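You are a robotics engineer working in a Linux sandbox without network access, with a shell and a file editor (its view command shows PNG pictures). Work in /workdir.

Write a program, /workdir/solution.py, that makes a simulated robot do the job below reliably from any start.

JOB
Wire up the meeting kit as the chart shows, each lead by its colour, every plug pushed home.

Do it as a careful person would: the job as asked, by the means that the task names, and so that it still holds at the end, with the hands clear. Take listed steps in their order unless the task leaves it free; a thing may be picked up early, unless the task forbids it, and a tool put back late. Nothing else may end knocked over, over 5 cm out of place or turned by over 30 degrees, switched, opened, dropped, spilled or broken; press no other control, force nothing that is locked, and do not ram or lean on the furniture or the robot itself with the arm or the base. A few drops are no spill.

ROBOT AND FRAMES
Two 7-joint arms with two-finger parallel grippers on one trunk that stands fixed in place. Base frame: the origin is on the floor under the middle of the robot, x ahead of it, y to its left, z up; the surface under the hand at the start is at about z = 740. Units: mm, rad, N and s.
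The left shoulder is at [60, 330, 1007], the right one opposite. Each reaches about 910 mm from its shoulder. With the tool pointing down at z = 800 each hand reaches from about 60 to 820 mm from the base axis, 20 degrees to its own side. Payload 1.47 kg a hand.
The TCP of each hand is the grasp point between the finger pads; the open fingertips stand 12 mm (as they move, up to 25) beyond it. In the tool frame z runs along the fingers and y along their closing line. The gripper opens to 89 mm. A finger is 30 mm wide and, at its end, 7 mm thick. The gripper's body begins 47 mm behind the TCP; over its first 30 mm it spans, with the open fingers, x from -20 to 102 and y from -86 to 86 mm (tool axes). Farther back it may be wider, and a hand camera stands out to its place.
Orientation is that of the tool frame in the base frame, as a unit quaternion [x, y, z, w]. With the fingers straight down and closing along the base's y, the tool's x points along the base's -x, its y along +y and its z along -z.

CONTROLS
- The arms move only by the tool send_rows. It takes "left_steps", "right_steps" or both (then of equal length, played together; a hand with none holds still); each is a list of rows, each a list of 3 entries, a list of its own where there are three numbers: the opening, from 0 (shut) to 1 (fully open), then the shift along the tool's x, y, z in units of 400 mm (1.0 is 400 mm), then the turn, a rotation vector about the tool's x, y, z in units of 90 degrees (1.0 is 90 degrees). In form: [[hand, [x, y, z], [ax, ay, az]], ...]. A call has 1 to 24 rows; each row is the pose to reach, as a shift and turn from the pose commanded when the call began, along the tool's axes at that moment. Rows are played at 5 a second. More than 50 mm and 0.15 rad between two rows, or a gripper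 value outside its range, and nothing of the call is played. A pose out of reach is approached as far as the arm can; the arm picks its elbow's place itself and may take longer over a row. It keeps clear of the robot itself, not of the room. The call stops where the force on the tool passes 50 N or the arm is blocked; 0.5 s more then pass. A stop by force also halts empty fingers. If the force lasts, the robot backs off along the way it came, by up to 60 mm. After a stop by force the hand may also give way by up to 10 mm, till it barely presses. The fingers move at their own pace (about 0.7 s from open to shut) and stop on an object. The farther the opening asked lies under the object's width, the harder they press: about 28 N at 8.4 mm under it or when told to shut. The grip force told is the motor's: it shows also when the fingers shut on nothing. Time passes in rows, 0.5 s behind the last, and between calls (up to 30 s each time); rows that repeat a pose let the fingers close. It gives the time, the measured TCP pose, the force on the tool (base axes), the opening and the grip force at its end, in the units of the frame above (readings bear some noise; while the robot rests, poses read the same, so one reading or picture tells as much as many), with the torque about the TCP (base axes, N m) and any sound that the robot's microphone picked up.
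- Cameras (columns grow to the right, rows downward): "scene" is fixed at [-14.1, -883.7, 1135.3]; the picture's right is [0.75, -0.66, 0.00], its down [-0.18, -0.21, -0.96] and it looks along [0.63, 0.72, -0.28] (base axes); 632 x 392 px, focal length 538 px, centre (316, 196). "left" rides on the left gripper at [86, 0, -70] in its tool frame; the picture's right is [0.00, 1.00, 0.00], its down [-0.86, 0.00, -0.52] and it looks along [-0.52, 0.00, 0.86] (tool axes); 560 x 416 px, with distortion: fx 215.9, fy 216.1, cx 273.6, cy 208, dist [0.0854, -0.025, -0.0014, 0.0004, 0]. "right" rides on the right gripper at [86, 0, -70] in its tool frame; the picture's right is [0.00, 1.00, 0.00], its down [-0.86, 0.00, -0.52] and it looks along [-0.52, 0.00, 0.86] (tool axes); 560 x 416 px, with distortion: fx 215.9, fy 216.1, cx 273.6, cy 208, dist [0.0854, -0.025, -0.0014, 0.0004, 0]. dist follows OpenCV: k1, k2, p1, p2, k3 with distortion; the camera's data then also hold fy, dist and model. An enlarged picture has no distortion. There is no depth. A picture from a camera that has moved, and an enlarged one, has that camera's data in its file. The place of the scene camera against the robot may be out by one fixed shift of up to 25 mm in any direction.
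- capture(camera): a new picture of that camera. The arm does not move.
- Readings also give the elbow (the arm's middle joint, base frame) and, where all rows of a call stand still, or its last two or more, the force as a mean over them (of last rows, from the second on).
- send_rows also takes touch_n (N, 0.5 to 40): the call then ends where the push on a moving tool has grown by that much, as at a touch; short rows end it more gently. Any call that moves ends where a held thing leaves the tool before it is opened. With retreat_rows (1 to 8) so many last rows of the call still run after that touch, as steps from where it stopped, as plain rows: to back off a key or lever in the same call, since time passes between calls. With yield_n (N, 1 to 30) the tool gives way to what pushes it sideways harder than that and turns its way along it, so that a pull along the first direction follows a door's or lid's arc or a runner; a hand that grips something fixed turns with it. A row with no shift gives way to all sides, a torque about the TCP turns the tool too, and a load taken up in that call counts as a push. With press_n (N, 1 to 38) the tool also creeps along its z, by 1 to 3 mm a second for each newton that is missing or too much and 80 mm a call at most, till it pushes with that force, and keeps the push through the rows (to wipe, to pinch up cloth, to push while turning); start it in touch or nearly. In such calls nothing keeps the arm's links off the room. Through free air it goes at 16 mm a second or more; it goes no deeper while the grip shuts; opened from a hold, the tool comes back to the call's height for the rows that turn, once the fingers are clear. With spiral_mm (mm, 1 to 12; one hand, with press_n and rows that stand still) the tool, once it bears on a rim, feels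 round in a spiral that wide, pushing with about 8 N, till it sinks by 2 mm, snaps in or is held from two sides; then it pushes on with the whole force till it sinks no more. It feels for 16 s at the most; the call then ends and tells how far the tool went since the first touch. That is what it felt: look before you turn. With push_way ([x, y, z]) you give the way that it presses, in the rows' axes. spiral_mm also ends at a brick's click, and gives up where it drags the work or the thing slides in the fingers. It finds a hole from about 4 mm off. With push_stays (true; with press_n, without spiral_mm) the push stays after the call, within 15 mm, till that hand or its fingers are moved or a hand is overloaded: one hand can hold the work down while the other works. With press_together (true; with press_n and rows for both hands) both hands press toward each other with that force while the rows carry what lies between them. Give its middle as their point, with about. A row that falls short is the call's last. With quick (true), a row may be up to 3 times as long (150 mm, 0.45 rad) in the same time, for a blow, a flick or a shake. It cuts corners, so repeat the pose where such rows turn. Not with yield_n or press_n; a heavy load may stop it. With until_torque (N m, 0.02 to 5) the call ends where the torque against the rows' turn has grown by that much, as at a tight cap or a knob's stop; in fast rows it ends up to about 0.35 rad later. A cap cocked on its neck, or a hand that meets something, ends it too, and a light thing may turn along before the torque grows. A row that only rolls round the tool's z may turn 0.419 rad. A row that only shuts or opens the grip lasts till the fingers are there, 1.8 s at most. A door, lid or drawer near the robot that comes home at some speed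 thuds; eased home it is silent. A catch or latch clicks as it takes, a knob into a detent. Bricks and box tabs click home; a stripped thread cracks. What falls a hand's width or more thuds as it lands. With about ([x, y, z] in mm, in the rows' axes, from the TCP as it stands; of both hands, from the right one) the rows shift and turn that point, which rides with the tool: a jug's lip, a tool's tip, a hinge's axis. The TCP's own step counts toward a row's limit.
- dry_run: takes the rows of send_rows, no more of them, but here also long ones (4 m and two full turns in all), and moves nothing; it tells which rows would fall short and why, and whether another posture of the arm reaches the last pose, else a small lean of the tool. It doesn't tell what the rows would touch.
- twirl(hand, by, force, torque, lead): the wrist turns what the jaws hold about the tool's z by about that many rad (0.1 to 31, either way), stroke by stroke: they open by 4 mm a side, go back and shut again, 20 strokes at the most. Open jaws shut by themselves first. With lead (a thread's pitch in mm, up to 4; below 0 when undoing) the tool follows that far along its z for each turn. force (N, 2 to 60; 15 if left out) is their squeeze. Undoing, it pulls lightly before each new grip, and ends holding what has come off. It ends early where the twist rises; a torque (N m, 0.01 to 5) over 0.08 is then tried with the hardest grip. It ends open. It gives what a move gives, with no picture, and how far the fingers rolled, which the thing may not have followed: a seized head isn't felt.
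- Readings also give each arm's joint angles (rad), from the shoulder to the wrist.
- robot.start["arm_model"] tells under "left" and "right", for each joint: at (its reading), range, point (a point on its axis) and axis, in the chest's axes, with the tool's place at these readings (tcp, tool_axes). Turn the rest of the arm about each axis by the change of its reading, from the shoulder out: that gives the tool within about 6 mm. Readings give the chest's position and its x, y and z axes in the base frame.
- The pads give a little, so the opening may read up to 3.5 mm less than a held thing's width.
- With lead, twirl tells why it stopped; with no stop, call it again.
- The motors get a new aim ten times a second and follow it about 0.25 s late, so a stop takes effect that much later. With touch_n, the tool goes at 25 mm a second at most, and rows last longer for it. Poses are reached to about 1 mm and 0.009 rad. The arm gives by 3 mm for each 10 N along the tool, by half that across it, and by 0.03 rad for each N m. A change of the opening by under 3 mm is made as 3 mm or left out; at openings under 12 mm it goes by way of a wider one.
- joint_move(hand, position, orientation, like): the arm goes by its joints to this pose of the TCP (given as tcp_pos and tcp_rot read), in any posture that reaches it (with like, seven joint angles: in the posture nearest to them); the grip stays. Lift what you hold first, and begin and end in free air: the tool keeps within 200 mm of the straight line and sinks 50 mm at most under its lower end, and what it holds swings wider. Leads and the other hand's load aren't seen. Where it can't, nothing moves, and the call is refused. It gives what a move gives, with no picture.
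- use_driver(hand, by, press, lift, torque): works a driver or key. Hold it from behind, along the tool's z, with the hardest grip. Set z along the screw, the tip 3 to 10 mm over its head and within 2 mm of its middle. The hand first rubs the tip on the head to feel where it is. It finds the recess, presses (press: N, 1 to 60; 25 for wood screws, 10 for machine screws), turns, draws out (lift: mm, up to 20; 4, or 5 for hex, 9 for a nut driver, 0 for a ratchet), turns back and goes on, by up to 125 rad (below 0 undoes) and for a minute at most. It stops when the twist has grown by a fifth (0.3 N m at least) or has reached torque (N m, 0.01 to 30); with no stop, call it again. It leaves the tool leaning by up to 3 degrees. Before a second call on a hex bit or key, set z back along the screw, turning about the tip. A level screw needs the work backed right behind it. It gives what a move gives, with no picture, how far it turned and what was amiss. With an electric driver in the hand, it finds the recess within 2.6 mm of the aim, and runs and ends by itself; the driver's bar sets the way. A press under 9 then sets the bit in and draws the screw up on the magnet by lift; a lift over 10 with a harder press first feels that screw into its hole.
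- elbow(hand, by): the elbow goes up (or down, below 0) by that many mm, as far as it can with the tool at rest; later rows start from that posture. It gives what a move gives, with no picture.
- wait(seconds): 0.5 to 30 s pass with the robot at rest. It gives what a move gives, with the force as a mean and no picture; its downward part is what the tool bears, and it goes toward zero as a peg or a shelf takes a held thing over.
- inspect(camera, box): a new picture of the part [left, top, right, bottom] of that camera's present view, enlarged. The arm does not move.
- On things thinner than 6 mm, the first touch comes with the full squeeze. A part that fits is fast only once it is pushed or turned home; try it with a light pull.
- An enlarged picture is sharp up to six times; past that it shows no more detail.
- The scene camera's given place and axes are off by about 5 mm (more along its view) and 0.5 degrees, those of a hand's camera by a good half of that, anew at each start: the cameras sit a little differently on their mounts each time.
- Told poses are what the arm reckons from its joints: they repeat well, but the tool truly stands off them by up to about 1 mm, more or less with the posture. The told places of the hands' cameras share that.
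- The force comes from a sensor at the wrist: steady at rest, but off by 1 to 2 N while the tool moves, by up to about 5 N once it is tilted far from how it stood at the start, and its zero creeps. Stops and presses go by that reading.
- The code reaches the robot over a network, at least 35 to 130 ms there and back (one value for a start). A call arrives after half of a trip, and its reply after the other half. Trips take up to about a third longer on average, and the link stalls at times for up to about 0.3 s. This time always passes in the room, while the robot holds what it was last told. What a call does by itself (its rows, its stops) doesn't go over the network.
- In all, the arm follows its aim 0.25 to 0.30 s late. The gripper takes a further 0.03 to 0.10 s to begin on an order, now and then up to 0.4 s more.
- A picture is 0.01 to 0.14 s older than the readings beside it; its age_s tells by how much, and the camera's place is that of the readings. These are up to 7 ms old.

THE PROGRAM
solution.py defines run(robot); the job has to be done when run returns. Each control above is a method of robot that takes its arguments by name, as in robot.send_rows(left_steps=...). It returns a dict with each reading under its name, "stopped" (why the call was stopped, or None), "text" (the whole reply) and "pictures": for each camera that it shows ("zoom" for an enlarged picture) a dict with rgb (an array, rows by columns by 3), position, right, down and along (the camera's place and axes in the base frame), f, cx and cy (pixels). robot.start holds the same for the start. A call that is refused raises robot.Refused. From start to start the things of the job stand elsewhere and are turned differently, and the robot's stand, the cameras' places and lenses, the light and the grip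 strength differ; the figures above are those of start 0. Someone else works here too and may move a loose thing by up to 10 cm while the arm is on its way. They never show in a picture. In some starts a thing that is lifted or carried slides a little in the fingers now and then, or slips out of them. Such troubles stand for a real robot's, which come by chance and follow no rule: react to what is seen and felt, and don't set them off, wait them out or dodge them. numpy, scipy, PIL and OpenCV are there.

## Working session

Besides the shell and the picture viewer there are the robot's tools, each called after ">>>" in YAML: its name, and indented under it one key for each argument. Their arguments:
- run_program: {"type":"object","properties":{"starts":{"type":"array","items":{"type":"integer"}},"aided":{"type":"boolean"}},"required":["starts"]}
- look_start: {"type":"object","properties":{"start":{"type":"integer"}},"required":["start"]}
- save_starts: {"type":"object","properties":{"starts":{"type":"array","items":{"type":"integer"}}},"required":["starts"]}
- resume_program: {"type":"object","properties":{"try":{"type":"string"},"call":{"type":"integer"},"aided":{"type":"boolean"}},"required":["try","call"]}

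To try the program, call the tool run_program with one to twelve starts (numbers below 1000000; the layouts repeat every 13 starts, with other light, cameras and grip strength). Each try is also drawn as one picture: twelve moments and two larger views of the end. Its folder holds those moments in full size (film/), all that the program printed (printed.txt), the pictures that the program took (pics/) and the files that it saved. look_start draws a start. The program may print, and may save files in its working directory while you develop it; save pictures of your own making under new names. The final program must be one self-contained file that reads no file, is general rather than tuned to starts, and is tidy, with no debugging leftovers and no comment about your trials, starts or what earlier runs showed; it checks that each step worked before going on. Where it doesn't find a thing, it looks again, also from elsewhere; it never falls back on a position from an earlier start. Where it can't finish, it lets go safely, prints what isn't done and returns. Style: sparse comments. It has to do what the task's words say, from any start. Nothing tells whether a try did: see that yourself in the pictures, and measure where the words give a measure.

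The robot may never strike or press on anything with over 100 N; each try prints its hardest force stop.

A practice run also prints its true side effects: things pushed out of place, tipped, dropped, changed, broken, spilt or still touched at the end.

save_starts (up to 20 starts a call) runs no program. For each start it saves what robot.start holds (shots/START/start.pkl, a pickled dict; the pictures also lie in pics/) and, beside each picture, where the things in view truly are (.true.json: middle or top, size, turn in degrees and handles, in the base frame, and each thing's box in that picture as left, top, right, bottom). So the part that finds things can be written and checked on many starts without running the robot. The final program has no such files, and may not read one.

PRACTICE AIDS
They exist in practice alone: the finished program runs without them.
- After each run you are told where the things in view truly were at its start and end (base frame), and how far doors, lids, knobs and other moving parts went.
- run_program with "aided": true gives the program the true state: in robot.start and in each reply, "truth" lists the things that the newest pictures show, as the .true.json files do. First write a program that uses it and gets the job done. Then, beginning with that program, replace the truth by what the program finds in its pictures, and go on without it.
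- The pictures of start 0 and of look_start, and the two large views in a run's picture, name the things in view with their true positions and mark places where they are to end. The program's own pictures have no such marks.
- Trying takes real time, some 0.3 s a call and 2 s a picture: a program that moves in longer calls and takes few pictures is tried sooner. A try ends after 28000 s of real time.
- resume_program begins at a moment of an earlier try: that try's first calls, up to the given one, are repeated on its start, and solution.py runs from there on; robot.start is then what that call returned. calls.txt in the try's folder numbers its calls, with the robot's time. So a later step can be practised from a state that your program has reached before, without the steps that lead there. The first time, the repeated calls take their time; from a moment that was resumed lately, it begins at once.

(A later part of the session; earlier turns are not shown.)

```bash
cd /workdir; cat src/f_chart.py src/y_dbg.py src/z_run.py; ls tmp; cat tmp/x10.py tmp/x5.py tmp/x6.py tmp/vw.py tmp/sm.sh tmp/x1.py tmp/top.py tmp/mkresume.py tmp/x12.py
```

```text
def line_ends(mask):
    """The two upper ends of the largest U in an upright mask, as (column, row)."""
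    labels, count = ndimage.label(cv2.morphologyEx(mask, cv2.MORPH_CLOSE, np.ones((11, 5), np.uint8)))
    for label in np.argsort(-np.bincount(labels.ravel())[1:])[:5] + 1:
        rows, columns = np.nonzero(labels == label)
        middle, width, height = (columns.min() + columns.max()) / 2, np.ptp(columns), np.ptp(rows)
        if min(width, height) < 12 or rows[abs(columns - middle) < 2].min() < rows.min() + height / 2:
            continue
        tips = [half & (rows <= rows[half].min() + 6) for half in (columns < middle, columns > middle)]
        if all(rows[tip].min() < rows.min() + height / 3 for tip in tips):
            return [(columns[tip].mean(), rows[tip].min()) for tip in tips]
    return []


def read_chart(view, board):
    """The colour that the chart leads to each socket, or None if it can't be read."""
    u, height = np.meshgrid(np.arange(-100.0, 900.0), np.arange(400.0, -30.0, -1))
    rgb = cv2.GaussianBlur(view.sample(board.point(u, -180, height)), (0, 0), 0.7)
    paper = cv2.morphologyEx(cv2.blur(rgb, (3, 3)), cv2.MORPH_CLOSE, np.ones((21, 21), np.uint8))
    maps = colour_maps(rgb / (paper + 1), 25)
    pairs = [line_ends((maps[colour] > 0.12).astype(np.uint8)) for colour in HUES]
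    pairs = np.array([pair for pair in pairs if pair])
    if len(pairs) < 4:
        return None
    in_row = [abs(np.polyval(np.polyfit(*pair.T, 1), pairs[..., 0]) - pairs[..., 1]).max(1) < 5 for pair in pairs]
    columns, rows = pairs[max(in_row, key=sum)].reshape(-1, 2).T
    if len(columns) < 8:
        return None
    row = np.polyfit(columns, rows, 1)

    # The chart draws the sockets at their true spacing; bend allows for its being seen aslant.
    def layout(first, last, bend):
        share = (SOCKET_U - SOCKET_U[first]) / (SOCKET_U[last] - SOCKET_U[first])
        return columns.min() + np.ptp(columns) * share * (1 + bend) / (1 + bend * share)

    layouts = [layout(first, last, bend) for first in (0, 1) for last in (-2, -1) for bend in np.arange(-.3, .3, .005)]
    misses = [abs(ports[:, None] - columns).min(0).max() for ports in layouts]
    if min(misses) > 0.01 * np.ptp(columns):
        return None
    wiring = {}
    for index, column in enumerate(layouts[np.argmin(misses)]):
        x, y = int(round(column)), int(np.polyval(row, column))
        shares = {colour: found[y + 6:y + 16, x - 3:x + 4].max(1).mean() for colour, found in maps.items()}
        shares["black"] -= max(shares[colour] for colour in HUES)
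        if max(shares.values()) > 0.5:
            wiring[index] = max(shares, key=shares.get)
    for colour in maps:
        kinds = [SOCKET_KIND[index] for index in wiring if wiring[index] == colour]
        if len(kinds) != 2 or kinds[0] != kinds[1]:
            return None
    return wiring

import pickle as _pk
np.set_printoptions(precision=2, suppress=True, linewidth=250)
_n = [0]


def dbg(*a):
    print(*[round(float(x), 3) if isinstance(x, (float, np.floating)) else x for x in a])


def keep(hand, view):
    _n[0] += 1
    _pk.dump(dict(hand=hand.name, picture=dict(view.picture), mount=hand.mount, tool=tuple(view.tool), opening=view.opening, white=hand.white), open("v%03d.pkl" % _n[0], "wb"))
    print("   pic", _n[0], hand.name, round(view.focal[0]))
    return view



LEADS = {"red": "dc", "orange": "usb", "yellow": "lan", "green": "audio", "blue": "lan", "black": "video"}
_T = []


def truth(reply):
    _T[:] = reply.get("truth") or []
    return reply


def versus(tag, colour, kind, pose):
    mid = pose.place([(kind.nose - 40) / 2, 0, 0])
    same = [t for t in _T if t["name"] == colour + " plug"]
    if same:
        t = min(same, key=lambda t: np.linalg.norm(mid - t["centre"]))
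        dbg("   TRUTH", tag, colour, "est-true", mid - t["centre"], "yaw", np.degrees(wrap(pose.yaw - np.radians(t["yaw"] + 90))), "tilt", t["tilt"], t["foot_top_z"])


import sys


class Tee:
    def __init__(self):
        self.old, self.f = sys.stdout, open("log.txt", "w", buffering=1)

    def write(self, t):
        self.f.write(t)

    def flush(self):
        self.f.flush()


def run(robot):
    job = Job(robot)
    sys.stdout = Tee()
    try:
        job.locate_board()
        job.measure()
        job.study_chart()
        job.wire()
    except (Stuck, robot.Refused) as trouble:
        print("Stopped:", trouble)
    job.finish()
    missing = ["%s at socket %d" % (job.wiring[index], index + 1) for index in job.open_sockets()]
    sys.stdout = sys.stdout.old
    print("All plugs are home." if job.wiring and not missing else "Not done: " + (", ".join(missing) or "all leads"))
B.pkl
a.py
b.py
b1.py
b2.py
b3.py
boards.pkl
cord.py
cords.pkl
det0.png
det1.png
det2.png
det3.png
m1.png
m2.png
mkresume.py
mont.py
mont2.py
rod.py
s.png
sm.sh
t_chart.py
t_chart2.py
t_det.py
t_det2.py
t_fit.py
t_hand.py
t_hand2.py
top.py
tr.py
twin.py
v.py
vw.py
x.png
x1.py
x10.py
x11.py
x12.py
x2.py
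x3.py
x4.py
x5.py
x6.py
x7.py
x8.py
x9.py
y.png
z_res.py
z_tol.py
import rod, lib, time, pickle, numpy as np
from top import *
def e(case):
    run,c,i,A,Bc,pin=case
    P=lib.dragged(A,SOCKET_U[i]+0j,pin)[-1]
    fine=np.interp(np.arange(0,len(P)-1,0.2),np.arange(len(P)),P)
    return abs(Bc[:,None]-fine).min(1).max(),abs(P[-2]-Bc[-2])
E=np.array([e(c) for c in rod.cases]); pin=np.array([c[5] for c in rod.cases])
print(np.percentile(E[~pin],[50,90,100],axis=0).T,np.percentile(E[pin,0],[50,90,100]))
for run,sts in rod.D.items():
    w=rod.wiring_of(run); cords=sts[0]['cords']; names=list(cords)
    socks={c:[i for i in sorted(w) if w[i]==c] for c in names}
    t=time.time()
    state=[Stage(cords[c][0],frozenset({0,-1}),SOCKET_U[socks[c]]) for c in names]
    line=''; first=None
    while any(s.next for s in state):
        m=first_moves(state); k,end=min(m,key=m.get)
        if first is None: first=(m[k,end],time.time()-t)
        now=sum(state[k].hindered(end,o)+o.jostled(state[k].next[end]) for o in state if o is not state[k])+state[k].awkward(end)
        line+=' %s%d'%(names[k][:3],socks[names[k]][end])+('(%.1f)'%now if now>0.15 else '')
        state[k]=state[k].next[end]
    print(run,'%.2f %.1fs'%first,line)
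from vw import *
import types
def mk(run):
    job=Job.__new__(Job); job.board=lboard(run)
    log=open('/workdir/runs/%s/log.txt'%run).read()
    job.wiring=eval([w for w in re.findall(r'^chart (.*)',log,re.M) if len(w)>5][-1])
    job.setbacks=Counter(); job.seated=set()
    return job
for run,n,c in (('015_start11',72,None),('015_start11',74,None),('015_start17',54,'orange'),('015_start17',99,'orange')):
    job=mk(run); v=lv(run,n)
    hand=types.SimpleNamespace(white=v.white,table=job.board.table,look=lambda p,z:v)
    col=c
    if col is None:
        for l in open('/workdir/runs/%s/log.txt'%run):
            if l.startswith('=== TAKE'): col=l.split()[2]
            if l.split()[:2]==['pic',str(n)]: break
    guess=Pose(np.r_[v.tool.at[:2],746],turn(v.tool.yaw+np.pi)).moved(np.array([19.5,0,0,0,0,0]))
    pose,flat,sight=job.close_look(hand,col,guess)
    print(run,n,col,None if pose is None else (pose.at,pose.yaw),flat)
    if pose is not None: print(sight.crowding(pose,job.kind(col),col),sight.covered(pose,job.kind(col),col,30))
from vw import *
import types
def mk(run):
    job=Job.__new__(Job); job.board=lboard(run)
    log=open('/workdir/runs/%s/log.txt'%run).read()
    job.wiring=eval([w for w in re.findall(r'^chart (.*)',log,re.M) if len(w)>5][-1])
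    job.setbacks=Counter(); job.seated=set()
    return job
def overlay(v,pose,kind,image,im=None):
    im=cv2.resize(v.rgb,None,fx=2,fy=2,interpolation=cv2.INTER_CUBIC) if im is None else im
    pts,nor=plug_outline(v,pose,plug_parts(kind))
    w=v.project(pose.place(pts)); sc=v.scale(pose.at)
    off,fall=find_edges(image,w,nor,max(2.0,round(0.6*sc)))
    for p,o,f in zip(w,off,fall):
        ok=f>0.07 and abs(o/sc)<0.4
        cv2.circle(im,tuple((p*2+0.5).round().astype(int).tolist()),1,(0,255,0) if ok else (255,0,0),-1)
    c=(v.project(middle(pose))*2).astype(int)
    x0=int(np.clip(c[0]-220,0,im.shape[1]-440)); y0=int(np.clip(c[1]-220,0,im.shape[0]-440))
    return im[y0:y0+440,x0:x0+440]
if __name__=='__main__':
  ims=[]
  for run,n,c in (('016_start8',42,'black'),('016_start8',63,'black'),('015_start11',72,'blue'),('016_start15',68,'black')):
    job=mk(run); v=lv(run,n); kind=job.kind(c)
    S=Sight(v,v.white,job.board)
    sc,rough=S.plugs(c,kind)[0]
    for start in (rough, rough.moved(np.array([-BODY_LENGTH, 0, 0, 0, 0, np.pi]))):
        pose, found = best_fit(v, S.rgb, c, kind, start, (3, 3, 0.4, 0.03, 0.04, 0.15),(0, -5, -10, 5))
        print(run,n,sc,found)
        ims.append(overlay(v,pose,kind,outline_map(v,S.rgb,c)))
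  sheet(ims,'x.png',4)
import sys,pickle,glob; sys.path.insert(0,'/workdir')
from lib import *
def lv(run,n,mount='saved'):
    d=pickle.load(open('/workdir/runs/%s/v%03d.pkl'%(run,n),'rb'))
    v=View(d['picture'],d['mount'] if isinstance(mount,str) else mount,Pose(*d['tool']),d['opening']); v.hand=d['hand']; v.white=d['white']; v.mount=d['mount']
    return v
def sheet(ims,path,cols=3,scale=1.0):
    h=max(i.shape[0] for i in ims); w=max(i.shape[1] for i in ims)
    rows=(len(ims)+cols-1)//cols
    S=np.zeros((rows*h,cols*w,3),np.uint8)
    for k,i in enumerate(ims):
        if i.ndim==2: i=np.dstack([i]*3)
        S[k//cols*h:k//cols*h+i.shape[0],k%cols*w:k%cols*w+i.shape[1]]=np.clip(i,0,255)
    if scale!=1: S=cv2.resize(S,None,fx=scale,fy=scale,interpolation=cv2.INTER_AREA if scale<1 else cv2.INTER_CUBIC)
    cv2.imwrite(path,S[...,::-1])
import re
def lboard(run):
    log=open('/workdir/runs/%s/log.txt'%run).read()
    x=np.array([float(a) for a in re.findall(r'^calib .*\[(.*?)\]$',log,re.M)[-1].split()])
    t=np.mean([float(re.findall(r'table %s ([\d.]+)'%h,log)[-1]) for h in('left','right')])
    return Board([x[0],x[1],t+28],x[2]/1000,SOCKET_U+x[15:])
def pics_before(run,word):
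    out=[]
    for l in open('/workdir/runs/%s/log.txt'%run):
        w=l.split()
        if w and w[0]=='pic': pic=int(w[1])
        if w and w[0]==word: out.append((pic,l.strip()))
    return out
# compact summary of a run's log
for r in "$@"; do echo "## $r"; python3 - "$r" <<'PY'
import sys,re
line=''
t='0'
for l in open('/workdir/runs/%s/log.txt'%sys.argv[1]):
    l=l.rstrip()
    m=re.match(r'\s+(left|right) ([\d.]+) \[',l)
    if m:
        t=m.group(2)
        if 'stopped' in l: line+=' STOP'
        h=re.search(r'heard: (\w+)',l)
        if h: line+=' <%s %s>'%(h.group(1),re.search(r'F \[\s*(\S+)',l).group(1))
        continue
    w=l.split()
    if not w or w[0] in('costs','TRUTH'): continue
    if w[0]=='pic': pic=w[1]; continue
    if l.startswith('=== TAKE'): print(line); line='%6s %s %s'%(t,w[2],w[3])
    elif w[0]=='plan': line+=' %s%s'%(w[1][0].upper(),'f' if w[2]=='True' else '')+('!' if w[3]=='inf' else '')
    elif w[0]=='close':
        if 'p'+pic not in line.split(): line+=' p%s c%s/%s'%(pic,w[1][:4],w[2][:4])
    elif w[0]=='grasp': line+=' g'+w[1]
    elif w[0]=='width': line+=' w'+w[1]
    elif l.startswith('in hand'): x=re.findall(r'-?[\d.]+',l); line+=' h%s/%s'%(x[0],x[3][:4])
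    elif w[0]=='hole': x=re.findall(r'-?\d[\d.]*',l); line+=' o(%s,%s,%s)'%(x[1],x[2],x[3][:4])
    elif w[0]=='survey':
        if w[1]!='0': line+=' survey'+w[1]
    elif w[0]=='verify': x=re.findall(r'-?\d[\d.]*',l); line+=('\n' if x[0]=='0' else '')+' v%s:%s/%s'%(x[0],x[1],x[4][:4])
    elif w[0]=='calib': line+=' '+' '.join(w[:3])
    elif w[0]=='chart': line+=' chart'+('OK' if len(w)>5 else 'NO')
    elif l.startswith('=== SETBACK'): line+=' SETBACK'
    else: line+=' '+l.strip()[:150]
print(line,'end',t)
PY
done
from vw import *
import glob
run=sys.argv[1]; ns=[int(a) for a in sys.argv[2:]]
ims=[lv(run,n).rgb for n in ns]
sheet(ims,'/workdir/tmp/x.png',4 if len(ns)>6 else 3, 0.8 if len(ns)>6 else 1)
from vw import *
def steps(run):
    """list of (left pic, right pic, seated set before, survey list, taken (colour,index), success)"""
    out=[]; seated=set(); pics=[]
    L=open('/workdir/runs/%s/log.txt'%run).read().splitlines()
    cur=None
    for l in L:
        w=l.split()
        if not w: continue
        if w[0]=='pic': pics.append(int(w[1]))
        if w[0]=='survey' and w[1]=='0':
            if cur and cur['take'] and cur['ok']: seated=seated|{cur['take'][1]}
            cur=dict(pics=pics[-2:],seated=set(seated),loose=eval(l.split(' ',2)[2]),take=None,ok=True); out.append(cur)
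        if l.startswith('=== TAKE'): cur['take']=(w[2],int(w[3]))
        if l.startswith('=== SETBACK'): cur['ok']=False
        if w[0]=='verify': break
    return out
def mosaic(run,st,board,res=1.0):
    u,out=np.meshgrid(np.arange(-140,960,res),np.arange(-10,300,res))
    P=board.point(u,out,3); ims=[]; d=[]
    for n in st['pics']:
        v=lv(run,n); s=v.sample(P,np.dstack([v.rgb/v.white*200,v.clear()]).astype(np.float32))
        ims.append(s[...,:3]); d.append(np.linalg.norm(P-v.origin,axis=-1)+1e4*(s[...,3]<0.9))
    return np.where((d[0]<d[1])[...,None],ims[0],ims[1]).clip(0,255).astype(np.uint8)
if __name__=='__main__':
    run=sys.argv[1]; b=lboard(run); ims=[]
    for st in steps(run)[:int(sys.argv[2]) if len(sys.argv)>2 else 14]:
        im=mosaic(run,st,b,1.25); cv2.putText(im,str(st['take'])+str(st['ok']),(5,235),0,0.6,(255,0,255),2); ims.append(im)
    sheet(ims,'x.png',2)
# usage: mkresume.py RUN "seated list" body.py  -> builds solution.py that restores the job's state and runs body(job, robot)
import sys,re,pickle,base64,zlib,glob,os,numpy as np,subprocess
run,seated,body=sys.argv[1:4]
n=int(re.search(r'start(\d+)',run).group(1))
st=pickle.load(open('/workdir/shots/%d/start.pkl'%n,'rb'))
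def plain(x):
    if isinstance(x,dict): return {k:plain(v) for k,v in x.items() if k not in('rgb','truth')}
    if isinstance(x,np.ndarray): return x.tolist()
    return x
st=plain(dict(st))
log=open('/workdir/runs/%s/log.txt'%run).read()
tables={h:float(re.findall(r'table %s ([\d.]+)'%h,log)[-1]) for h in('left','right')}
x=[float(a) for a in re.findall(r'^calib .*\[(.*?)\]$',log,re.M)[-1].split()]
wiring=eval([w for w in re.findall(r'^chart (.*)',log,re.M) if len(w)>5][-1])
white={}
for f in sorted(glob.glob('/workdir/runs/%s/v*.pkl'%run))[:30]:
    d=pickle.load(open(f,'rb'))
    if d['white'] is not None: white[d['hand']]=list(map(float,d['white']))
src='''

def restore(robot):
    st = %r
    for p in st["pictures"].values():
        p["rgb"] = np.zeros((416, 560, 3), np.uint8)
    class R:
        start = st
        def __getattr__(self, k): return getattr(robot, k)
    job = Job(R())
    sys.stdout = Tee()
    tables, x, white = %r, np.array(%r), %r
    job.board = Board([x[0], x[1], np.mean(list(tables.values())) + SOCKET_HEIGHT], x[2] / 1000, SOCKET_U + x[15:])
    job.wiring, job.seated = %r, set(%s)
    now = robot.wait(seconds=0.5)
    for k, hand in enumerate(job.hands):
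        hand.mount = x[3 + 6 * k:9 + 6 * k] / [1, 1, 1, 1000, 1000, 1000]
        hand.table, hand.white = tables[hand.name], np.array(white[hand.name])
        hand.note(now)
        hand.aim, hand.grip = hand.pose, hand.opening
    return job


def run(robot):
    job = restore(robot)
    try:
        body(job, robot)
    except Exception:
        import traceback
        print(traceback.format_exc())
    sys.stdout = sys.stdout.old

''' % (st,tables,x,white,wiring,seated)
open('/workdir/tmp/z_res.py','w').write(src+open(body).read())
subprocess.run(['bash','/workdir/build.sh','tmp/z_res.py'])
from vw import *
run=sys.argv[1]
log=open('/workdir/runs/%s/log.txt'%run).read()
b0=[float(a) for a in re.findall(r'-?[\d.]+',re.findall(r'^board (.*)',log,re.M)[-1])]
b=lboard(run); board=Board([b0[0],b0[1],b.origin[2]],b0[3])
print(b0)
ims=[]
for n in range(3,11):
    v=lv(run,n,None); line='%d %s %s'%(n,v.hand,board.place(v.origin).round()); im=v.rgb.copy()
    for i in range(13):
        ray=board.socket(i)-v.origin
        if np.linalg.norm(ray) < 330 and ray @ board.inward > 0.36 * np.linalg.norm(ray):
            p,m=find_socket(v,board,i,13.0); line+=' %d:%.2f'%(i,m)
            q=v.project(p)
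            if np.isfinite(q).all(): cv2.circle(im,tuple(q.round().astype(int).tolist()),2,(255,0,255) if m>0.55 else (255,255,0),-1)
    print(line); ims.append(im)
sheet(ims,'x.png',3)
```

```bash
cd /workdir; bash tmp/sm.sh 016_start4 016_start17 016_start8 016_start15 016_start9 | cut -c1-220; cd tmp; python3 top.py 016_start4 14
```

```text
## 016_start4
 board [648. 356. 768.] 0.0 0.822 STOP touch left 740.857 STOP touch left 740.671 table left 740.764 STOP touch right 740.057 STOP touch right 740.043 table right 740.05 calib 36 0.152 chartOK
  75.4 green 12 R p14 c1.23/1.0 g0 w0.0 h0.43/0.74 h0.28/0.81 o(-1.05,-0.3,0.91) <snap -14.4>
 127.1 yellow 1 L p19 c1.25/0.99 g0 w0.2 h-0.97/0.70 h-0.93/0.71 o(0.49,-0.63,0.93) <snap -9.1>
 164.3 yellow 2 L p24 c1.25/0.93 g0 w0.2 h-1.13/0.66 h-0.2/0.74 o(0.34,-0.5,0.92) <snap -12.3>
 200.9 blue 3 L p29 c1.12/0.98 g0 w-0.2 h-1.74/0.62 h0.53/0.74 o(-0.92,-0.98,0.92) <snap -9.7>
 251.1 red 0 L p34 c1.15/0.90 g0 w0.2 h-1.34/0.63 h0.02/0.78 o(0.02,-0.74,0.90) <snap -9.2>
 297.0 orange 9 R p39 c1.25/0.93 g0 w-0.2 h0.38/0.80 h0.49/0.71 o(-0.03,-0.14,0.96) <snap -14.7>
 342.6 orange 11 R p44 c1.25/0.91 g0 w-0.2 h0.04/0.77 h0.42/0.71 o(-0.39,0.06,0.95) <snap -16.8>
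 388.8 black 8 R p49 c1.19/0.92 g0 w-0.2 h-0.64/0.31 h0.74/0.29 o(0.27,-0.4,0.95) <snap -12.1>
 426.4 black 10 R p54 c1.25/0.98 g0 w-0.2 h0.04/0.30 h0.27/0.36 o(0.15,-0.44,0.94) <snap -16.2>
 462.8 green 7 R p59 c0.98/0.79 g0 w0.0 h0.01/0.63 STOP set down 12.0 STOP <pop -2.8> STOP SETBACK
 485.3 red 6 L p63 c1.19/0.61 g0 w0.2 h-0.9/0.62 h0.22/0.74 o(0.3,-0.38,0.91) <snap -14.9>
 522.5 blue 5 L p68 c1.23/1.0 g0 w-0.2 h-1.14/0.72 h0.05/0.77 o(0.57,-0.52,0.93) <snap -11.3>
 558.5 green 7 R p73 c1.17/1.0 gS slide [-41.38   7.2    0.  ] STOP SETBACK
 575.8 green 7 R p76 c1.19/0.84 g7 STOP SETBACK
 589.8 green 7 R p79 c1.23/0.91 g3 w0.5 set down 12.5 STOP SETBACK
 611.6 green 7 R p82 c1.13/0.84 g8 w-8.8 set down 3.2 SETBACK
 635.4 green 7 R p85 c1.22/0.96 g0 w0.0 h0.01/0.78 h0.15/0.70 o(0.18,-0.43,0.90) <snap -15.2>
 v0:0.16/1.0 v1:-0.49/1.0 v2:0.26/0.97 v3:0.15/1.0 v5:-0./1.0 v6:-0.02/1.0 v7:0.17/1.0 v8:-1.65/0.18 v8:-1.87/0.16 v9:-0.13/1.0 v10:-0.59/0.43 v11:0.13/1.0 v12:-0.05/1.0
 703.0 black 8 R p103 c1.09/0.77 g4 STOP SETBACK
 716.0 black 8 R p106 c1.05/0.55 gS slide [ 7.9  14.06  0.  ] STOP SETBACK
 733.6 black 8 R p109 c1.10/0.83 g3 STOP SETBACK
 748.1 black 8 R p112 c1.11/0.88 g0 STOP SETBACK
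 762.2 black 8 R p115 c1.22/0.78 R p116 c1.12/0.77 g5 STOP SETBACK
 780.9 black 8 R p119 c1.15/0.89 g1 STOP SETBACK
 795.1 black 8 R p122 c1.10/0.83 g2 STOP SETBACK
 809.2 black 8 R p125 c1.21/0.79 g7 STOP SETBACK
 821.4 black 8 R p128 c1.23/0.85 g8 STOP SETBACK
 835.3 black 8 R p131 c1.21/0.68 R p132 c1.05/0.81 R p133 c1.20/0.83 g6 STOP SETBACK
 858.6 black 8 R p136 c1.24/0.85 gS slide [-24.94 -12.74   0.  ] STOP SETBACK
 876.4 black 8 R p139 c1.24/0.68 R p140 c1.24/0.79 R p141 c1.24/0.83 gS slide [-28.1   -7.63   0.  ] STOP SETBACK
 903.5 black 8 R p144 c1.22/0.89 g8 w-17.0 set down 4.0 STOP SETBACK
 927.5 black 8 R p147 c1.07/0.80 g3 w-0.2 set down 20.8 SETBACK survey1 survey2 survey3 Stopped: no plug is left that can be taken end 1030.3
## 016_start17
 board [652. 356. 768.] 0.0 0.727 STOP touch left 740.154 STOP touch left 740.249 table left 740.201 STOP touch right 740.754 STOP touch right 740.749 table right 740.751 calib 34 0.165 chartOK
  71.6 yellow 1 L p14 c1.25/1.0 g0 w-0.3 h0.71/0.76 h-0.39/0.78 o(-1.12,0.29,0.92) <snap -11.7>
 107.2 yellow 2 L p19 c1.20/1.0 g0 w-0.3 h0.88/0.68 h-0.11/0.72 o(-0.85,0.37,0.93) <snap -9.4>
 142.5 blue 3 L p24 c1.17/1.0 g0 w-0.3 h0.86/0.78 h-0.29/0.72 o(-0.52,0.14,0.93) <snap -9.>
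 191.7 green 12 R p29 c1.21/1.0 g0 w0.0 h-0.86/0.67 h0.26/0.89 o(-1.88,-0.43,0.92) <snap -17.>
 239.6 red 0 L p34 c1.18/1.0 g0 w0.1 h0.82/0.58 h0.74/0.77 o(-1.22,0.46,0.90) <snap -8.4>
 284.3 orange 9 R p39 c1.25/0.91 g0 w-0.2 h-0.43/0.77 h0.62/0.78 o(-0.47,0.19,0.96) <snap -16.2>
 322.8 orange 11 R p44 c1.25/0.91 g0 w-0.2 h-0.46/0.66 h0.19/0.70 o(-0.04,-0.26,0.97) <snap -28.2>
 369.3 black 8 R p49 c1.15/0.99 g0 w-0.3 h-1.04/0.23 h-0.05/0.30 o(-0.26,-0.17,0.96) <snap -12.5>
 404.1 black 10 R p54 c1.25/1.0 g0 w-0.3 h-1.3/0.23 h0.46/0.33 o(-0.41,-0.09,0.96) <snap -12.4>
 437.0 green 7 R p59 c0.99/0.78 g0 w0.0 h-0.39/0.6 STOP set down 12.0 STOP STOP <pop -0.3> SETBACK
 456.1 green 7 R p63 c1.04/0.84 g6 STOP SETBACK
 468.0 blue 5 L p66 c1.19/1.0 g0 w-0.3 h0.51/0.70 h-0.04/0.73 o(-0.29,0.18,0.94) <snap -14.7>
 505.8 red 6 L p71 c0.86/0.69 g7 w0.1 set down 13.1 SETBACK
 529.5 red 6 R p74 c0.79/0.58 g0 w0.1 h-0.51/0.57 h0.09/0.56 o(-0.6,0.25,0.90) <snap -32.6>
 572.2 green 7 R p79 c1.16/1.0 gS slide [-54.24   9.14   0.  ] STOP SETBACK
 590.2 green 7 R p82 c1.18/0.90 g5 w0.0 set down 12.0 SETBACK
 612.3 green 7 R p85 c1.16/0.88 g7 w0.0 set down 12.0 SETBACK
 633.9 green 7 R p88 c1.17/0.80 g7 w0.0 set down 12.0 SETBACK
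 656.5 green 7 R p91 c1.17/0.89 g7 w0.0 set down 12.0 SETBACK
 677.9 green 7 R p94 c1.25/0.99 g0 w0.0 h-0.33/0.74 h0.41/0.84 o(-0.53,-0.01,0.91) <snap -8.3>
 v0:0.59/1.0 v1:0.85/1.0 v2:0.61/0.92 v3:-0.3/1.0 v5:-0.44/0.97 v6:-3.41/1.0 v7:0.85/1.0 v8:-1.46/0.17 v8:-1.5/0.15 v9:-0./1.0 v10:0.35/0.57 v11:-0.12/0.94 v12:-0.48/1.0
 734.5 black 8 R p112 c1.10/0.74 g3 STOP SETBACK
 749.2 black 8 R p115 c1.02/0.74 gS slide [-21.5  -17.93   0.  ] STOP SETBACK
 767.2 black 8 R p118 c1.11/0.81 g0 STOP SETBACK
 780.0 black 8 R p121 c1.18/0.80 g4 STOP SETBACK
 794.1 black 8 R p124 c1.21/0.76 R p125 c1.24/0.85 R p126 c1.15/0.78 R p127 c1.24/0.83 gS slide [ -5.95 -14.99   0.  ] STOP SETBACK
 824.7 black 8 R p130 c1.14/0.79 R p131 c1.18/0.80 R REFUSED it found no way there; nothing moved L p132 c1.17/0.78 g3 w0.2 set down 21.2 STOP STOP SETBACK
 858.7 black 8 R p135 c1.15/0.50 gS slide [-10.67  -9.06   0.  ] STOP SETBACK
 876.1 black 8 R p138 c1.15/0.52 R p139 c1.18/0.82 g3 w0.2 set down 21.2 SETBACK
 902.8 black 8 R p142 c1.19/0.73 R p143 c1.11/0.71 R p144 c1.20/0.93 g5 w-0.3 set down 20.7 SETBACK
 933.0 black 8 R p147 c1.24/0.92 g1 w0.2 h-1.08/0.25 h0.46/0.32 o(-0.61,0.06,0.95) <snap -15.9>
 v0:0.5/1.0 v1:0.35/1.0 v2:0.39/0.89 v3:-0.12/1.0 v5:-0.44/0.95 v6:-3.95/1.0 v7:0.15/1.0 v8:-0.18/0.48 v9:0.05/0.92 v10:-0.76/0.52 v11:-1.02/1.0 v12:-0.88/0.85 end 978.3
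## 016_start8
 board [700. 304. 768.] 0.0 0.826 STOP touch left 740.246 STOP touch left 740.257 table left 740.251 STOP touch right 740.357 STOP touch right 740.346 table right 740.351 calib 38 0.209 chartOK
  73.6 green 7 R p14 c1.24/0.90 g0 w0.1 h0.58/0.75 h-0.07/0.82 o(0.1,0.21,0.88) <snap -9.9>
 108.2 red 6 R p19 c1.19/0.61 g0 w0.3 h0.95/0.70 h0.54/0.78 o(0.09,0.51,0.90) <snap -16.>
 143.1 yellow 1 L p24 c1.24/0.85 g0 w-0.2 h-0.41/0.63 h0.1/0.71 o(0.32,-0.55,0.92) <snap -11.4>
 182.8 blue 3 L p29 c1.22/1.0 g0 w-0.2 h-0.7/0.79 h0.23/0.76 o(0.37,-0.12,0.92) <snap -15.3>
 230.3 orange 9 R p34 c1.18/0.81 g5 w0.2 set down 17.2 SETBACK
 251.1 orange 9 R p37 c1.25/0.83 g0 w0.2 h0.64/0.72 h-0.06/0.68 o(0.2,0.45,0.93) <snap -13.4>
 285.4 black 8 R p42 c1.25/0.67 R p43 c1.16/0.77 R p44 c1.25/0.73 R p45 c1.17/0.80 g0 ROUGH w-0.3 set down 20.7 SETBACK <thud -0.7>
 323.3 blue 5 L p48 c1.22/1.0 g0 w-0.2 h-0.64/0.76 h0.4/0.77 o(0.21,-0.1,0.91) <snap -16.6>
 360.0 yellow 2 L p53 c1.24/0.92 g1 w0.1 h-0.53/0.76 h0.27/0.75 o(0.23,-0.5,0.91) <snap -9.1>
 400.9 red 0 L p58 c1.12/0.83 g0 w-0.2 h-0.38/0.82 h0.86/0.84 o(0.92,-0.14,0.89) <snap -11.8>
 433.2 black 8 R p63 c1.25/0.69 R p64 c1.21/0.89 R p65 c1.25/0.76 R p66 c1.22/0.95 g0 ROUGH w-0.3 set down 20.7 SETBACK <thud -0.6>
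 470.9 black 8 R p69 c1.25/0.63 R p70 c1.07/0.89 R p71 c1.25/0.68 R p72 c1.12/0.89 g5 w0.2 set down 21.2 SETBACK
 509.6 black 8 R p75 c1.22/0.73 R p76 c1.15/0.75 g0 w-0.3 h0.66/0.15 h-0.29/0.10 o(0.31,0.48,0.71) SPIRAL set down 20.7 SETBACK
 579.5 black 10 R p81 c1.08/0.82 g4 w0.2 set down 21.2 SETBACK
 601.0 orange 11 R p84 c1.24/0.86 g0 w-0.2 h0.99/0.74 h0.3/0.67 o(-1.11,0.38,0.94) <snap -12.8>
 636.8 black 10 R p89 c1.25/0.75 R p90 c1.24/0.67 R p91 c1.25/0.79 g0 w0.2 h0.46/0.30 h-0.12/0.32 o(0.11,0.43,0.92) <snap -11.7>
 679.3 green 12 R p96 c1.21/0.92 g0 w0.1 h0.49/0.75 h0.2/0.69 o(0.83,1.51,0.88) <snap -11.>
 723.4 black 8 R p101 c1.05/0.81 g7 w0.6 set down 21.6 SETBACK
 750.5 black 8 R p104 c1.17/0.26 g3 ROUGH STOP SETBACK
 769.4 black 8 R p107 c1.22/0.33 g6 STOP SETBACK
 788.4 black 8 R p110 c1.22/0.32 g8 STOP SETBACK
 807.4 black 8 R p113 c1.21/0.31 g0 ROUGH STOP SETBACK
 826.3 black 8 R p116 c1.20/0.28 g4 ROUGH STOP SETBACK
 845.0 black 8 R p119 c1.19/0.32 g1 STOP SETBACK
 863.7 black 8 R p122 c1.19/0.24 g2 ROUGH STOP SETBACK
 882.2 black 8 R p125 c1.19/0.22 g5 ROUGH STOP SETBACK survey1 survey2 survey3 Stopped: no plug is left that can be taken end 979.7
## 016_start15
 board [704. 356. 768.] 0.0 0.767 STOP touch left 740.057 STOP touch left 740.057 table left 740.057 STOP touch right 739.846 STOP touch right 739.657 table right 739.751 calib 42 0.201 chartOK
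  73.5 yellow 1 L p14 c1.24/0.97 g0 w0.2 h-1.31/0.77 h0.67/0.64 o(-0.17,-0.29,0.93) <snap -11.4>
 109.9 orange 9 R p19 c1.24/0.83 g0 w0.2 h-0.53/0.70 h0.35/0.67 o(-0.02,-0.28,0.94) <snap -8.9>
 144.0 yellow 2 L p24 c1.25/0.90 g0 w-0.2 h-1.09/0.67 h0.02/0.62 o(0.09,-0.43,0.93) <snap -8.6>
 179.5 blue 5 L p29 c1.08/1.0 g0 w0.2 h-1.54/0.76 h0.41/0.73 o(-0.19,-0.61,0.93) <snap -9.1>
 218.4 blue 3 L p34 c1.24/1.0 g0 w0.2 h-0.67/0.81 h0.12/0.75 o(-0.03,-0.43,0.94) <snap -8.7>
 260.8 red 0 L p39 c1.18/0.86 g0 w-0.2 h-0.5/0.74 h0.78/0.82 o(0.54,0.04,0.90) <snap -16.5>
 301.6 red 6 R p44 c1.20/0.60 g0 w-0.2 h-0.69/0.61 h0.3/0.68 o(0.21,0.02,0.86) <snap -15.>
 339.8 black 8 R p49 c1.15/0.76 g0 w0.2 h-0.75/0.26 h0.45/0.30 o(0.14,-0.01,0.91) <snap -9.9>
 376.1 black 10 R p54 c1.17/0.80 g5 w0.2 set down 21.2 SETBACK
 399.1 black 10 R p57 c1.25/0.75 R p58 c1.25/0.80 g0 w0.2 h1.38/0.17 h2.21/0.15 SLID set down 21.2 SETBACK
 431.1 green 7 R p63 c1.21/0.69 g0 w0.0 h-0.16/0.81 h-0.2/0.66 o(0.21,-0.46,0.87) <snap -14.6>
 477.9 black 10 R p68 c1.20/0.50 g0 w1.8 set down 22.8 STOP SETBACK
 505.5 black 10 R p71 c1.21/0.56 g1 w-0.2 h-11.57/0.22 set down 20.8 SETBACK
 528.6 orange 11 R p75 c1.25/0.97 g0 w-0.2 h-0.05/0.79 h0.64/0.73 o(-0.27,-0.24,0.94) <snap -21.6>
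 566.3 black 10 R p80 c1.18/0.54 g0 w-0.2 h-0.73/0.21 h2.94/0.22 SLID set down 20.8 SETBACK
 592.4 black 10 R p85 c1.17/0.54 g1 w-0.2 h-0.62/0.20 h4.11/0.22 SLID set down 20.8 SETBACK
 619.1 black 10 R p90 c1.16/0.56 g2 w-0.2 h-0.68/0.22 h2.88/0.18 SLID set down 20.8 SETBACK
 645.4 green 12 R p95 c1.21/0.91 g0 w0.0 h-0.21/0.68 h-0.02/0.68 o(-0.78,-0.32,0.88) <snap -11.1>
 684.3 black 10 R p100 c1.16/0.51 g0 w0.2 h-0.38/0.20 h3.87/0.20 SLID set down 20.8 SETBACK
 714.7 black 10 R p105 c1.16/0.52 g1 w-0.2 h-0.55/0.20 h4.36/0.21 SLID set down 20.8 SETBACK
 739.8 black 10 R p110 c1.20/0.53 g2 w-0.2 h-0.26/0.22 h4.46/0.21 SLID set down 20.8 SETBACK
 764.5 black 10 R p115 c1.19/0.56 g4 w-0.2 set down 20.8 SETBACK
 783.8 black 10 R p118 c1.13/0.54 g3 w-0.2 set down 20.8 SETBACK
 801.9 black 10 R p121 c1.19/0.54 g5 w-0.2 set down 20.8 SETBACK
 820.7 black 10 R p124 c1.17/0.54 g7 w-0.2 set down 20.8 SETBACK survey1 survey2 survey3 Stopped: no plug is left that can be taken end 915.8
## 016_start9
 board [648. 452. 768.] 0.0 0.718 STOP touch left 736.354 STOP touch left 736.454 table left 736.404 STOP touch right 739.854 STOP touch right 739.646 table right 739.75 calib 37 0.124 chartOK
  81.6 red 0 L p14 c1.18/1.0 g0 w-0.3 h2.05/0.61 h0.46/0.8 o(0.43,-0.21,0.90) <snap -11.8>
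 126.5 green 7 L p19 c1.21/0.77 g0 w0.0 h1.68/0.78 h0.11/0.8 o(0.,-0.77,0.91) <snap -12.1>
 165.8 orange 9 R p24 c1.25/0.98 g0 w0.3 h-2.43/0.61 h0.26/0.56 o(-0.18,-0.75,0.95) <snap -15.4>
 198.3 black 8 R p29 c1.22/0.83 g0 w-0.3 h-2.54/0.25 h1.53/0.15 o(-0.15,-0.54,0.95) <snap -12.7>
 235.0 black 10 R p34 c1.25/0.81 g0 w0.3 h-1.91/0.34 h1.55/0.17 o(-0.4,-0.55,0.95) <snap -12.6>
 267.8 orange 11 R p39 c1.25/0.93 g0 w0.3 h-1.99/0.67 h0.52/0.58 o(-0.25,-0.48,0.96) <snap -14.9>
 301.9 green 12 R p44 c1.24/1.0 g0 w0.0 h-2.57/0.73 h0.85/0.73 o(-0.39,-0.29,0.91) <snap -9.6>
 336.3 yellow 1 L p49 c1.21/0.99 g0 w-0.2 h2.33/0.88 h0.6/0.90 o(0.13,0.43,0.92) <snap -13.>
 381.1 yellow 2 L p54 c1.24/1.0 g0 w0.2 h2.64/0.93 h-0.81/0.91 o(1.13,0.83,0.92) <snap -10.8>
 429.1 blue 3 L p59 c1.24/0.89 g5 STOP SETBACK
 445.7 blue 3 L p62 c1.24/0.89 g7 STOP SETBACK
 456.9 blue 3 L p65 c1.25/0.88 g3 STOP SETBACK
 467.9 blue 3 L p68 c1.25/0.91 gS slide [15.29 -5.13  0.  ] STOP STOP SETBACK
 481.8 blue 3 L p71 c1.23/0.93 g0 STOP SETBACK
 501.0 blue 3 L p74 c1.22/0.99 g1 STOP SETBACK
 523.2 blue 3 L p77 c1.22/0.94 g2 STOP SETBACK
 545.2 blue 3 L p80 c1.22/0.94 g8 STOP SETBACK
 567.6 blue 3 L p83 c1.22/0.93 g5 STOP w-0.2 set down 14.8 SETBACK
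 601.2 blue 5 L p86 c1.15/0.97 gS slide [ 7.71 19.81  0.  ] STOP SETBACK
 616.4 red 6 L p89 c1.18/1.0 g0 w-0.3 h1.54/0.74 h0.32/0.79 o(-0.59,-0.09,0.90) <snap -7.9>
 648.0 blue 5 L p94 c1.21/1.0 g5 w-0.2 set down 14.8 SETBACK
 669.9 blue 5 L p97 c1.15/1.0 g0 w-0.2 h1.36/0.83 h0.83/0.97 o(0.13,-0.1,0.94) <snap -29.4>
 709.3 blue 3 L p102 c1.12/0.97 g0 STOP w0.2 h2.34/0.81 h-0.21/0.86 o(1.21,1.1,0.94) <snap -26.2>
 v0:0.89/1.0 v1:0.67/0.96 v2:0.51/0.96 v3:0.87/0.97 v5:-0.01/1.0 v6:-0.03/1.0 v7:-0.14/0.96 v8:0.72/0.46 v9:-0.21/0.99 v10:0.33/0.45 v11:0.29/0.99 v12:-0.06/0.87 end 778.5
```

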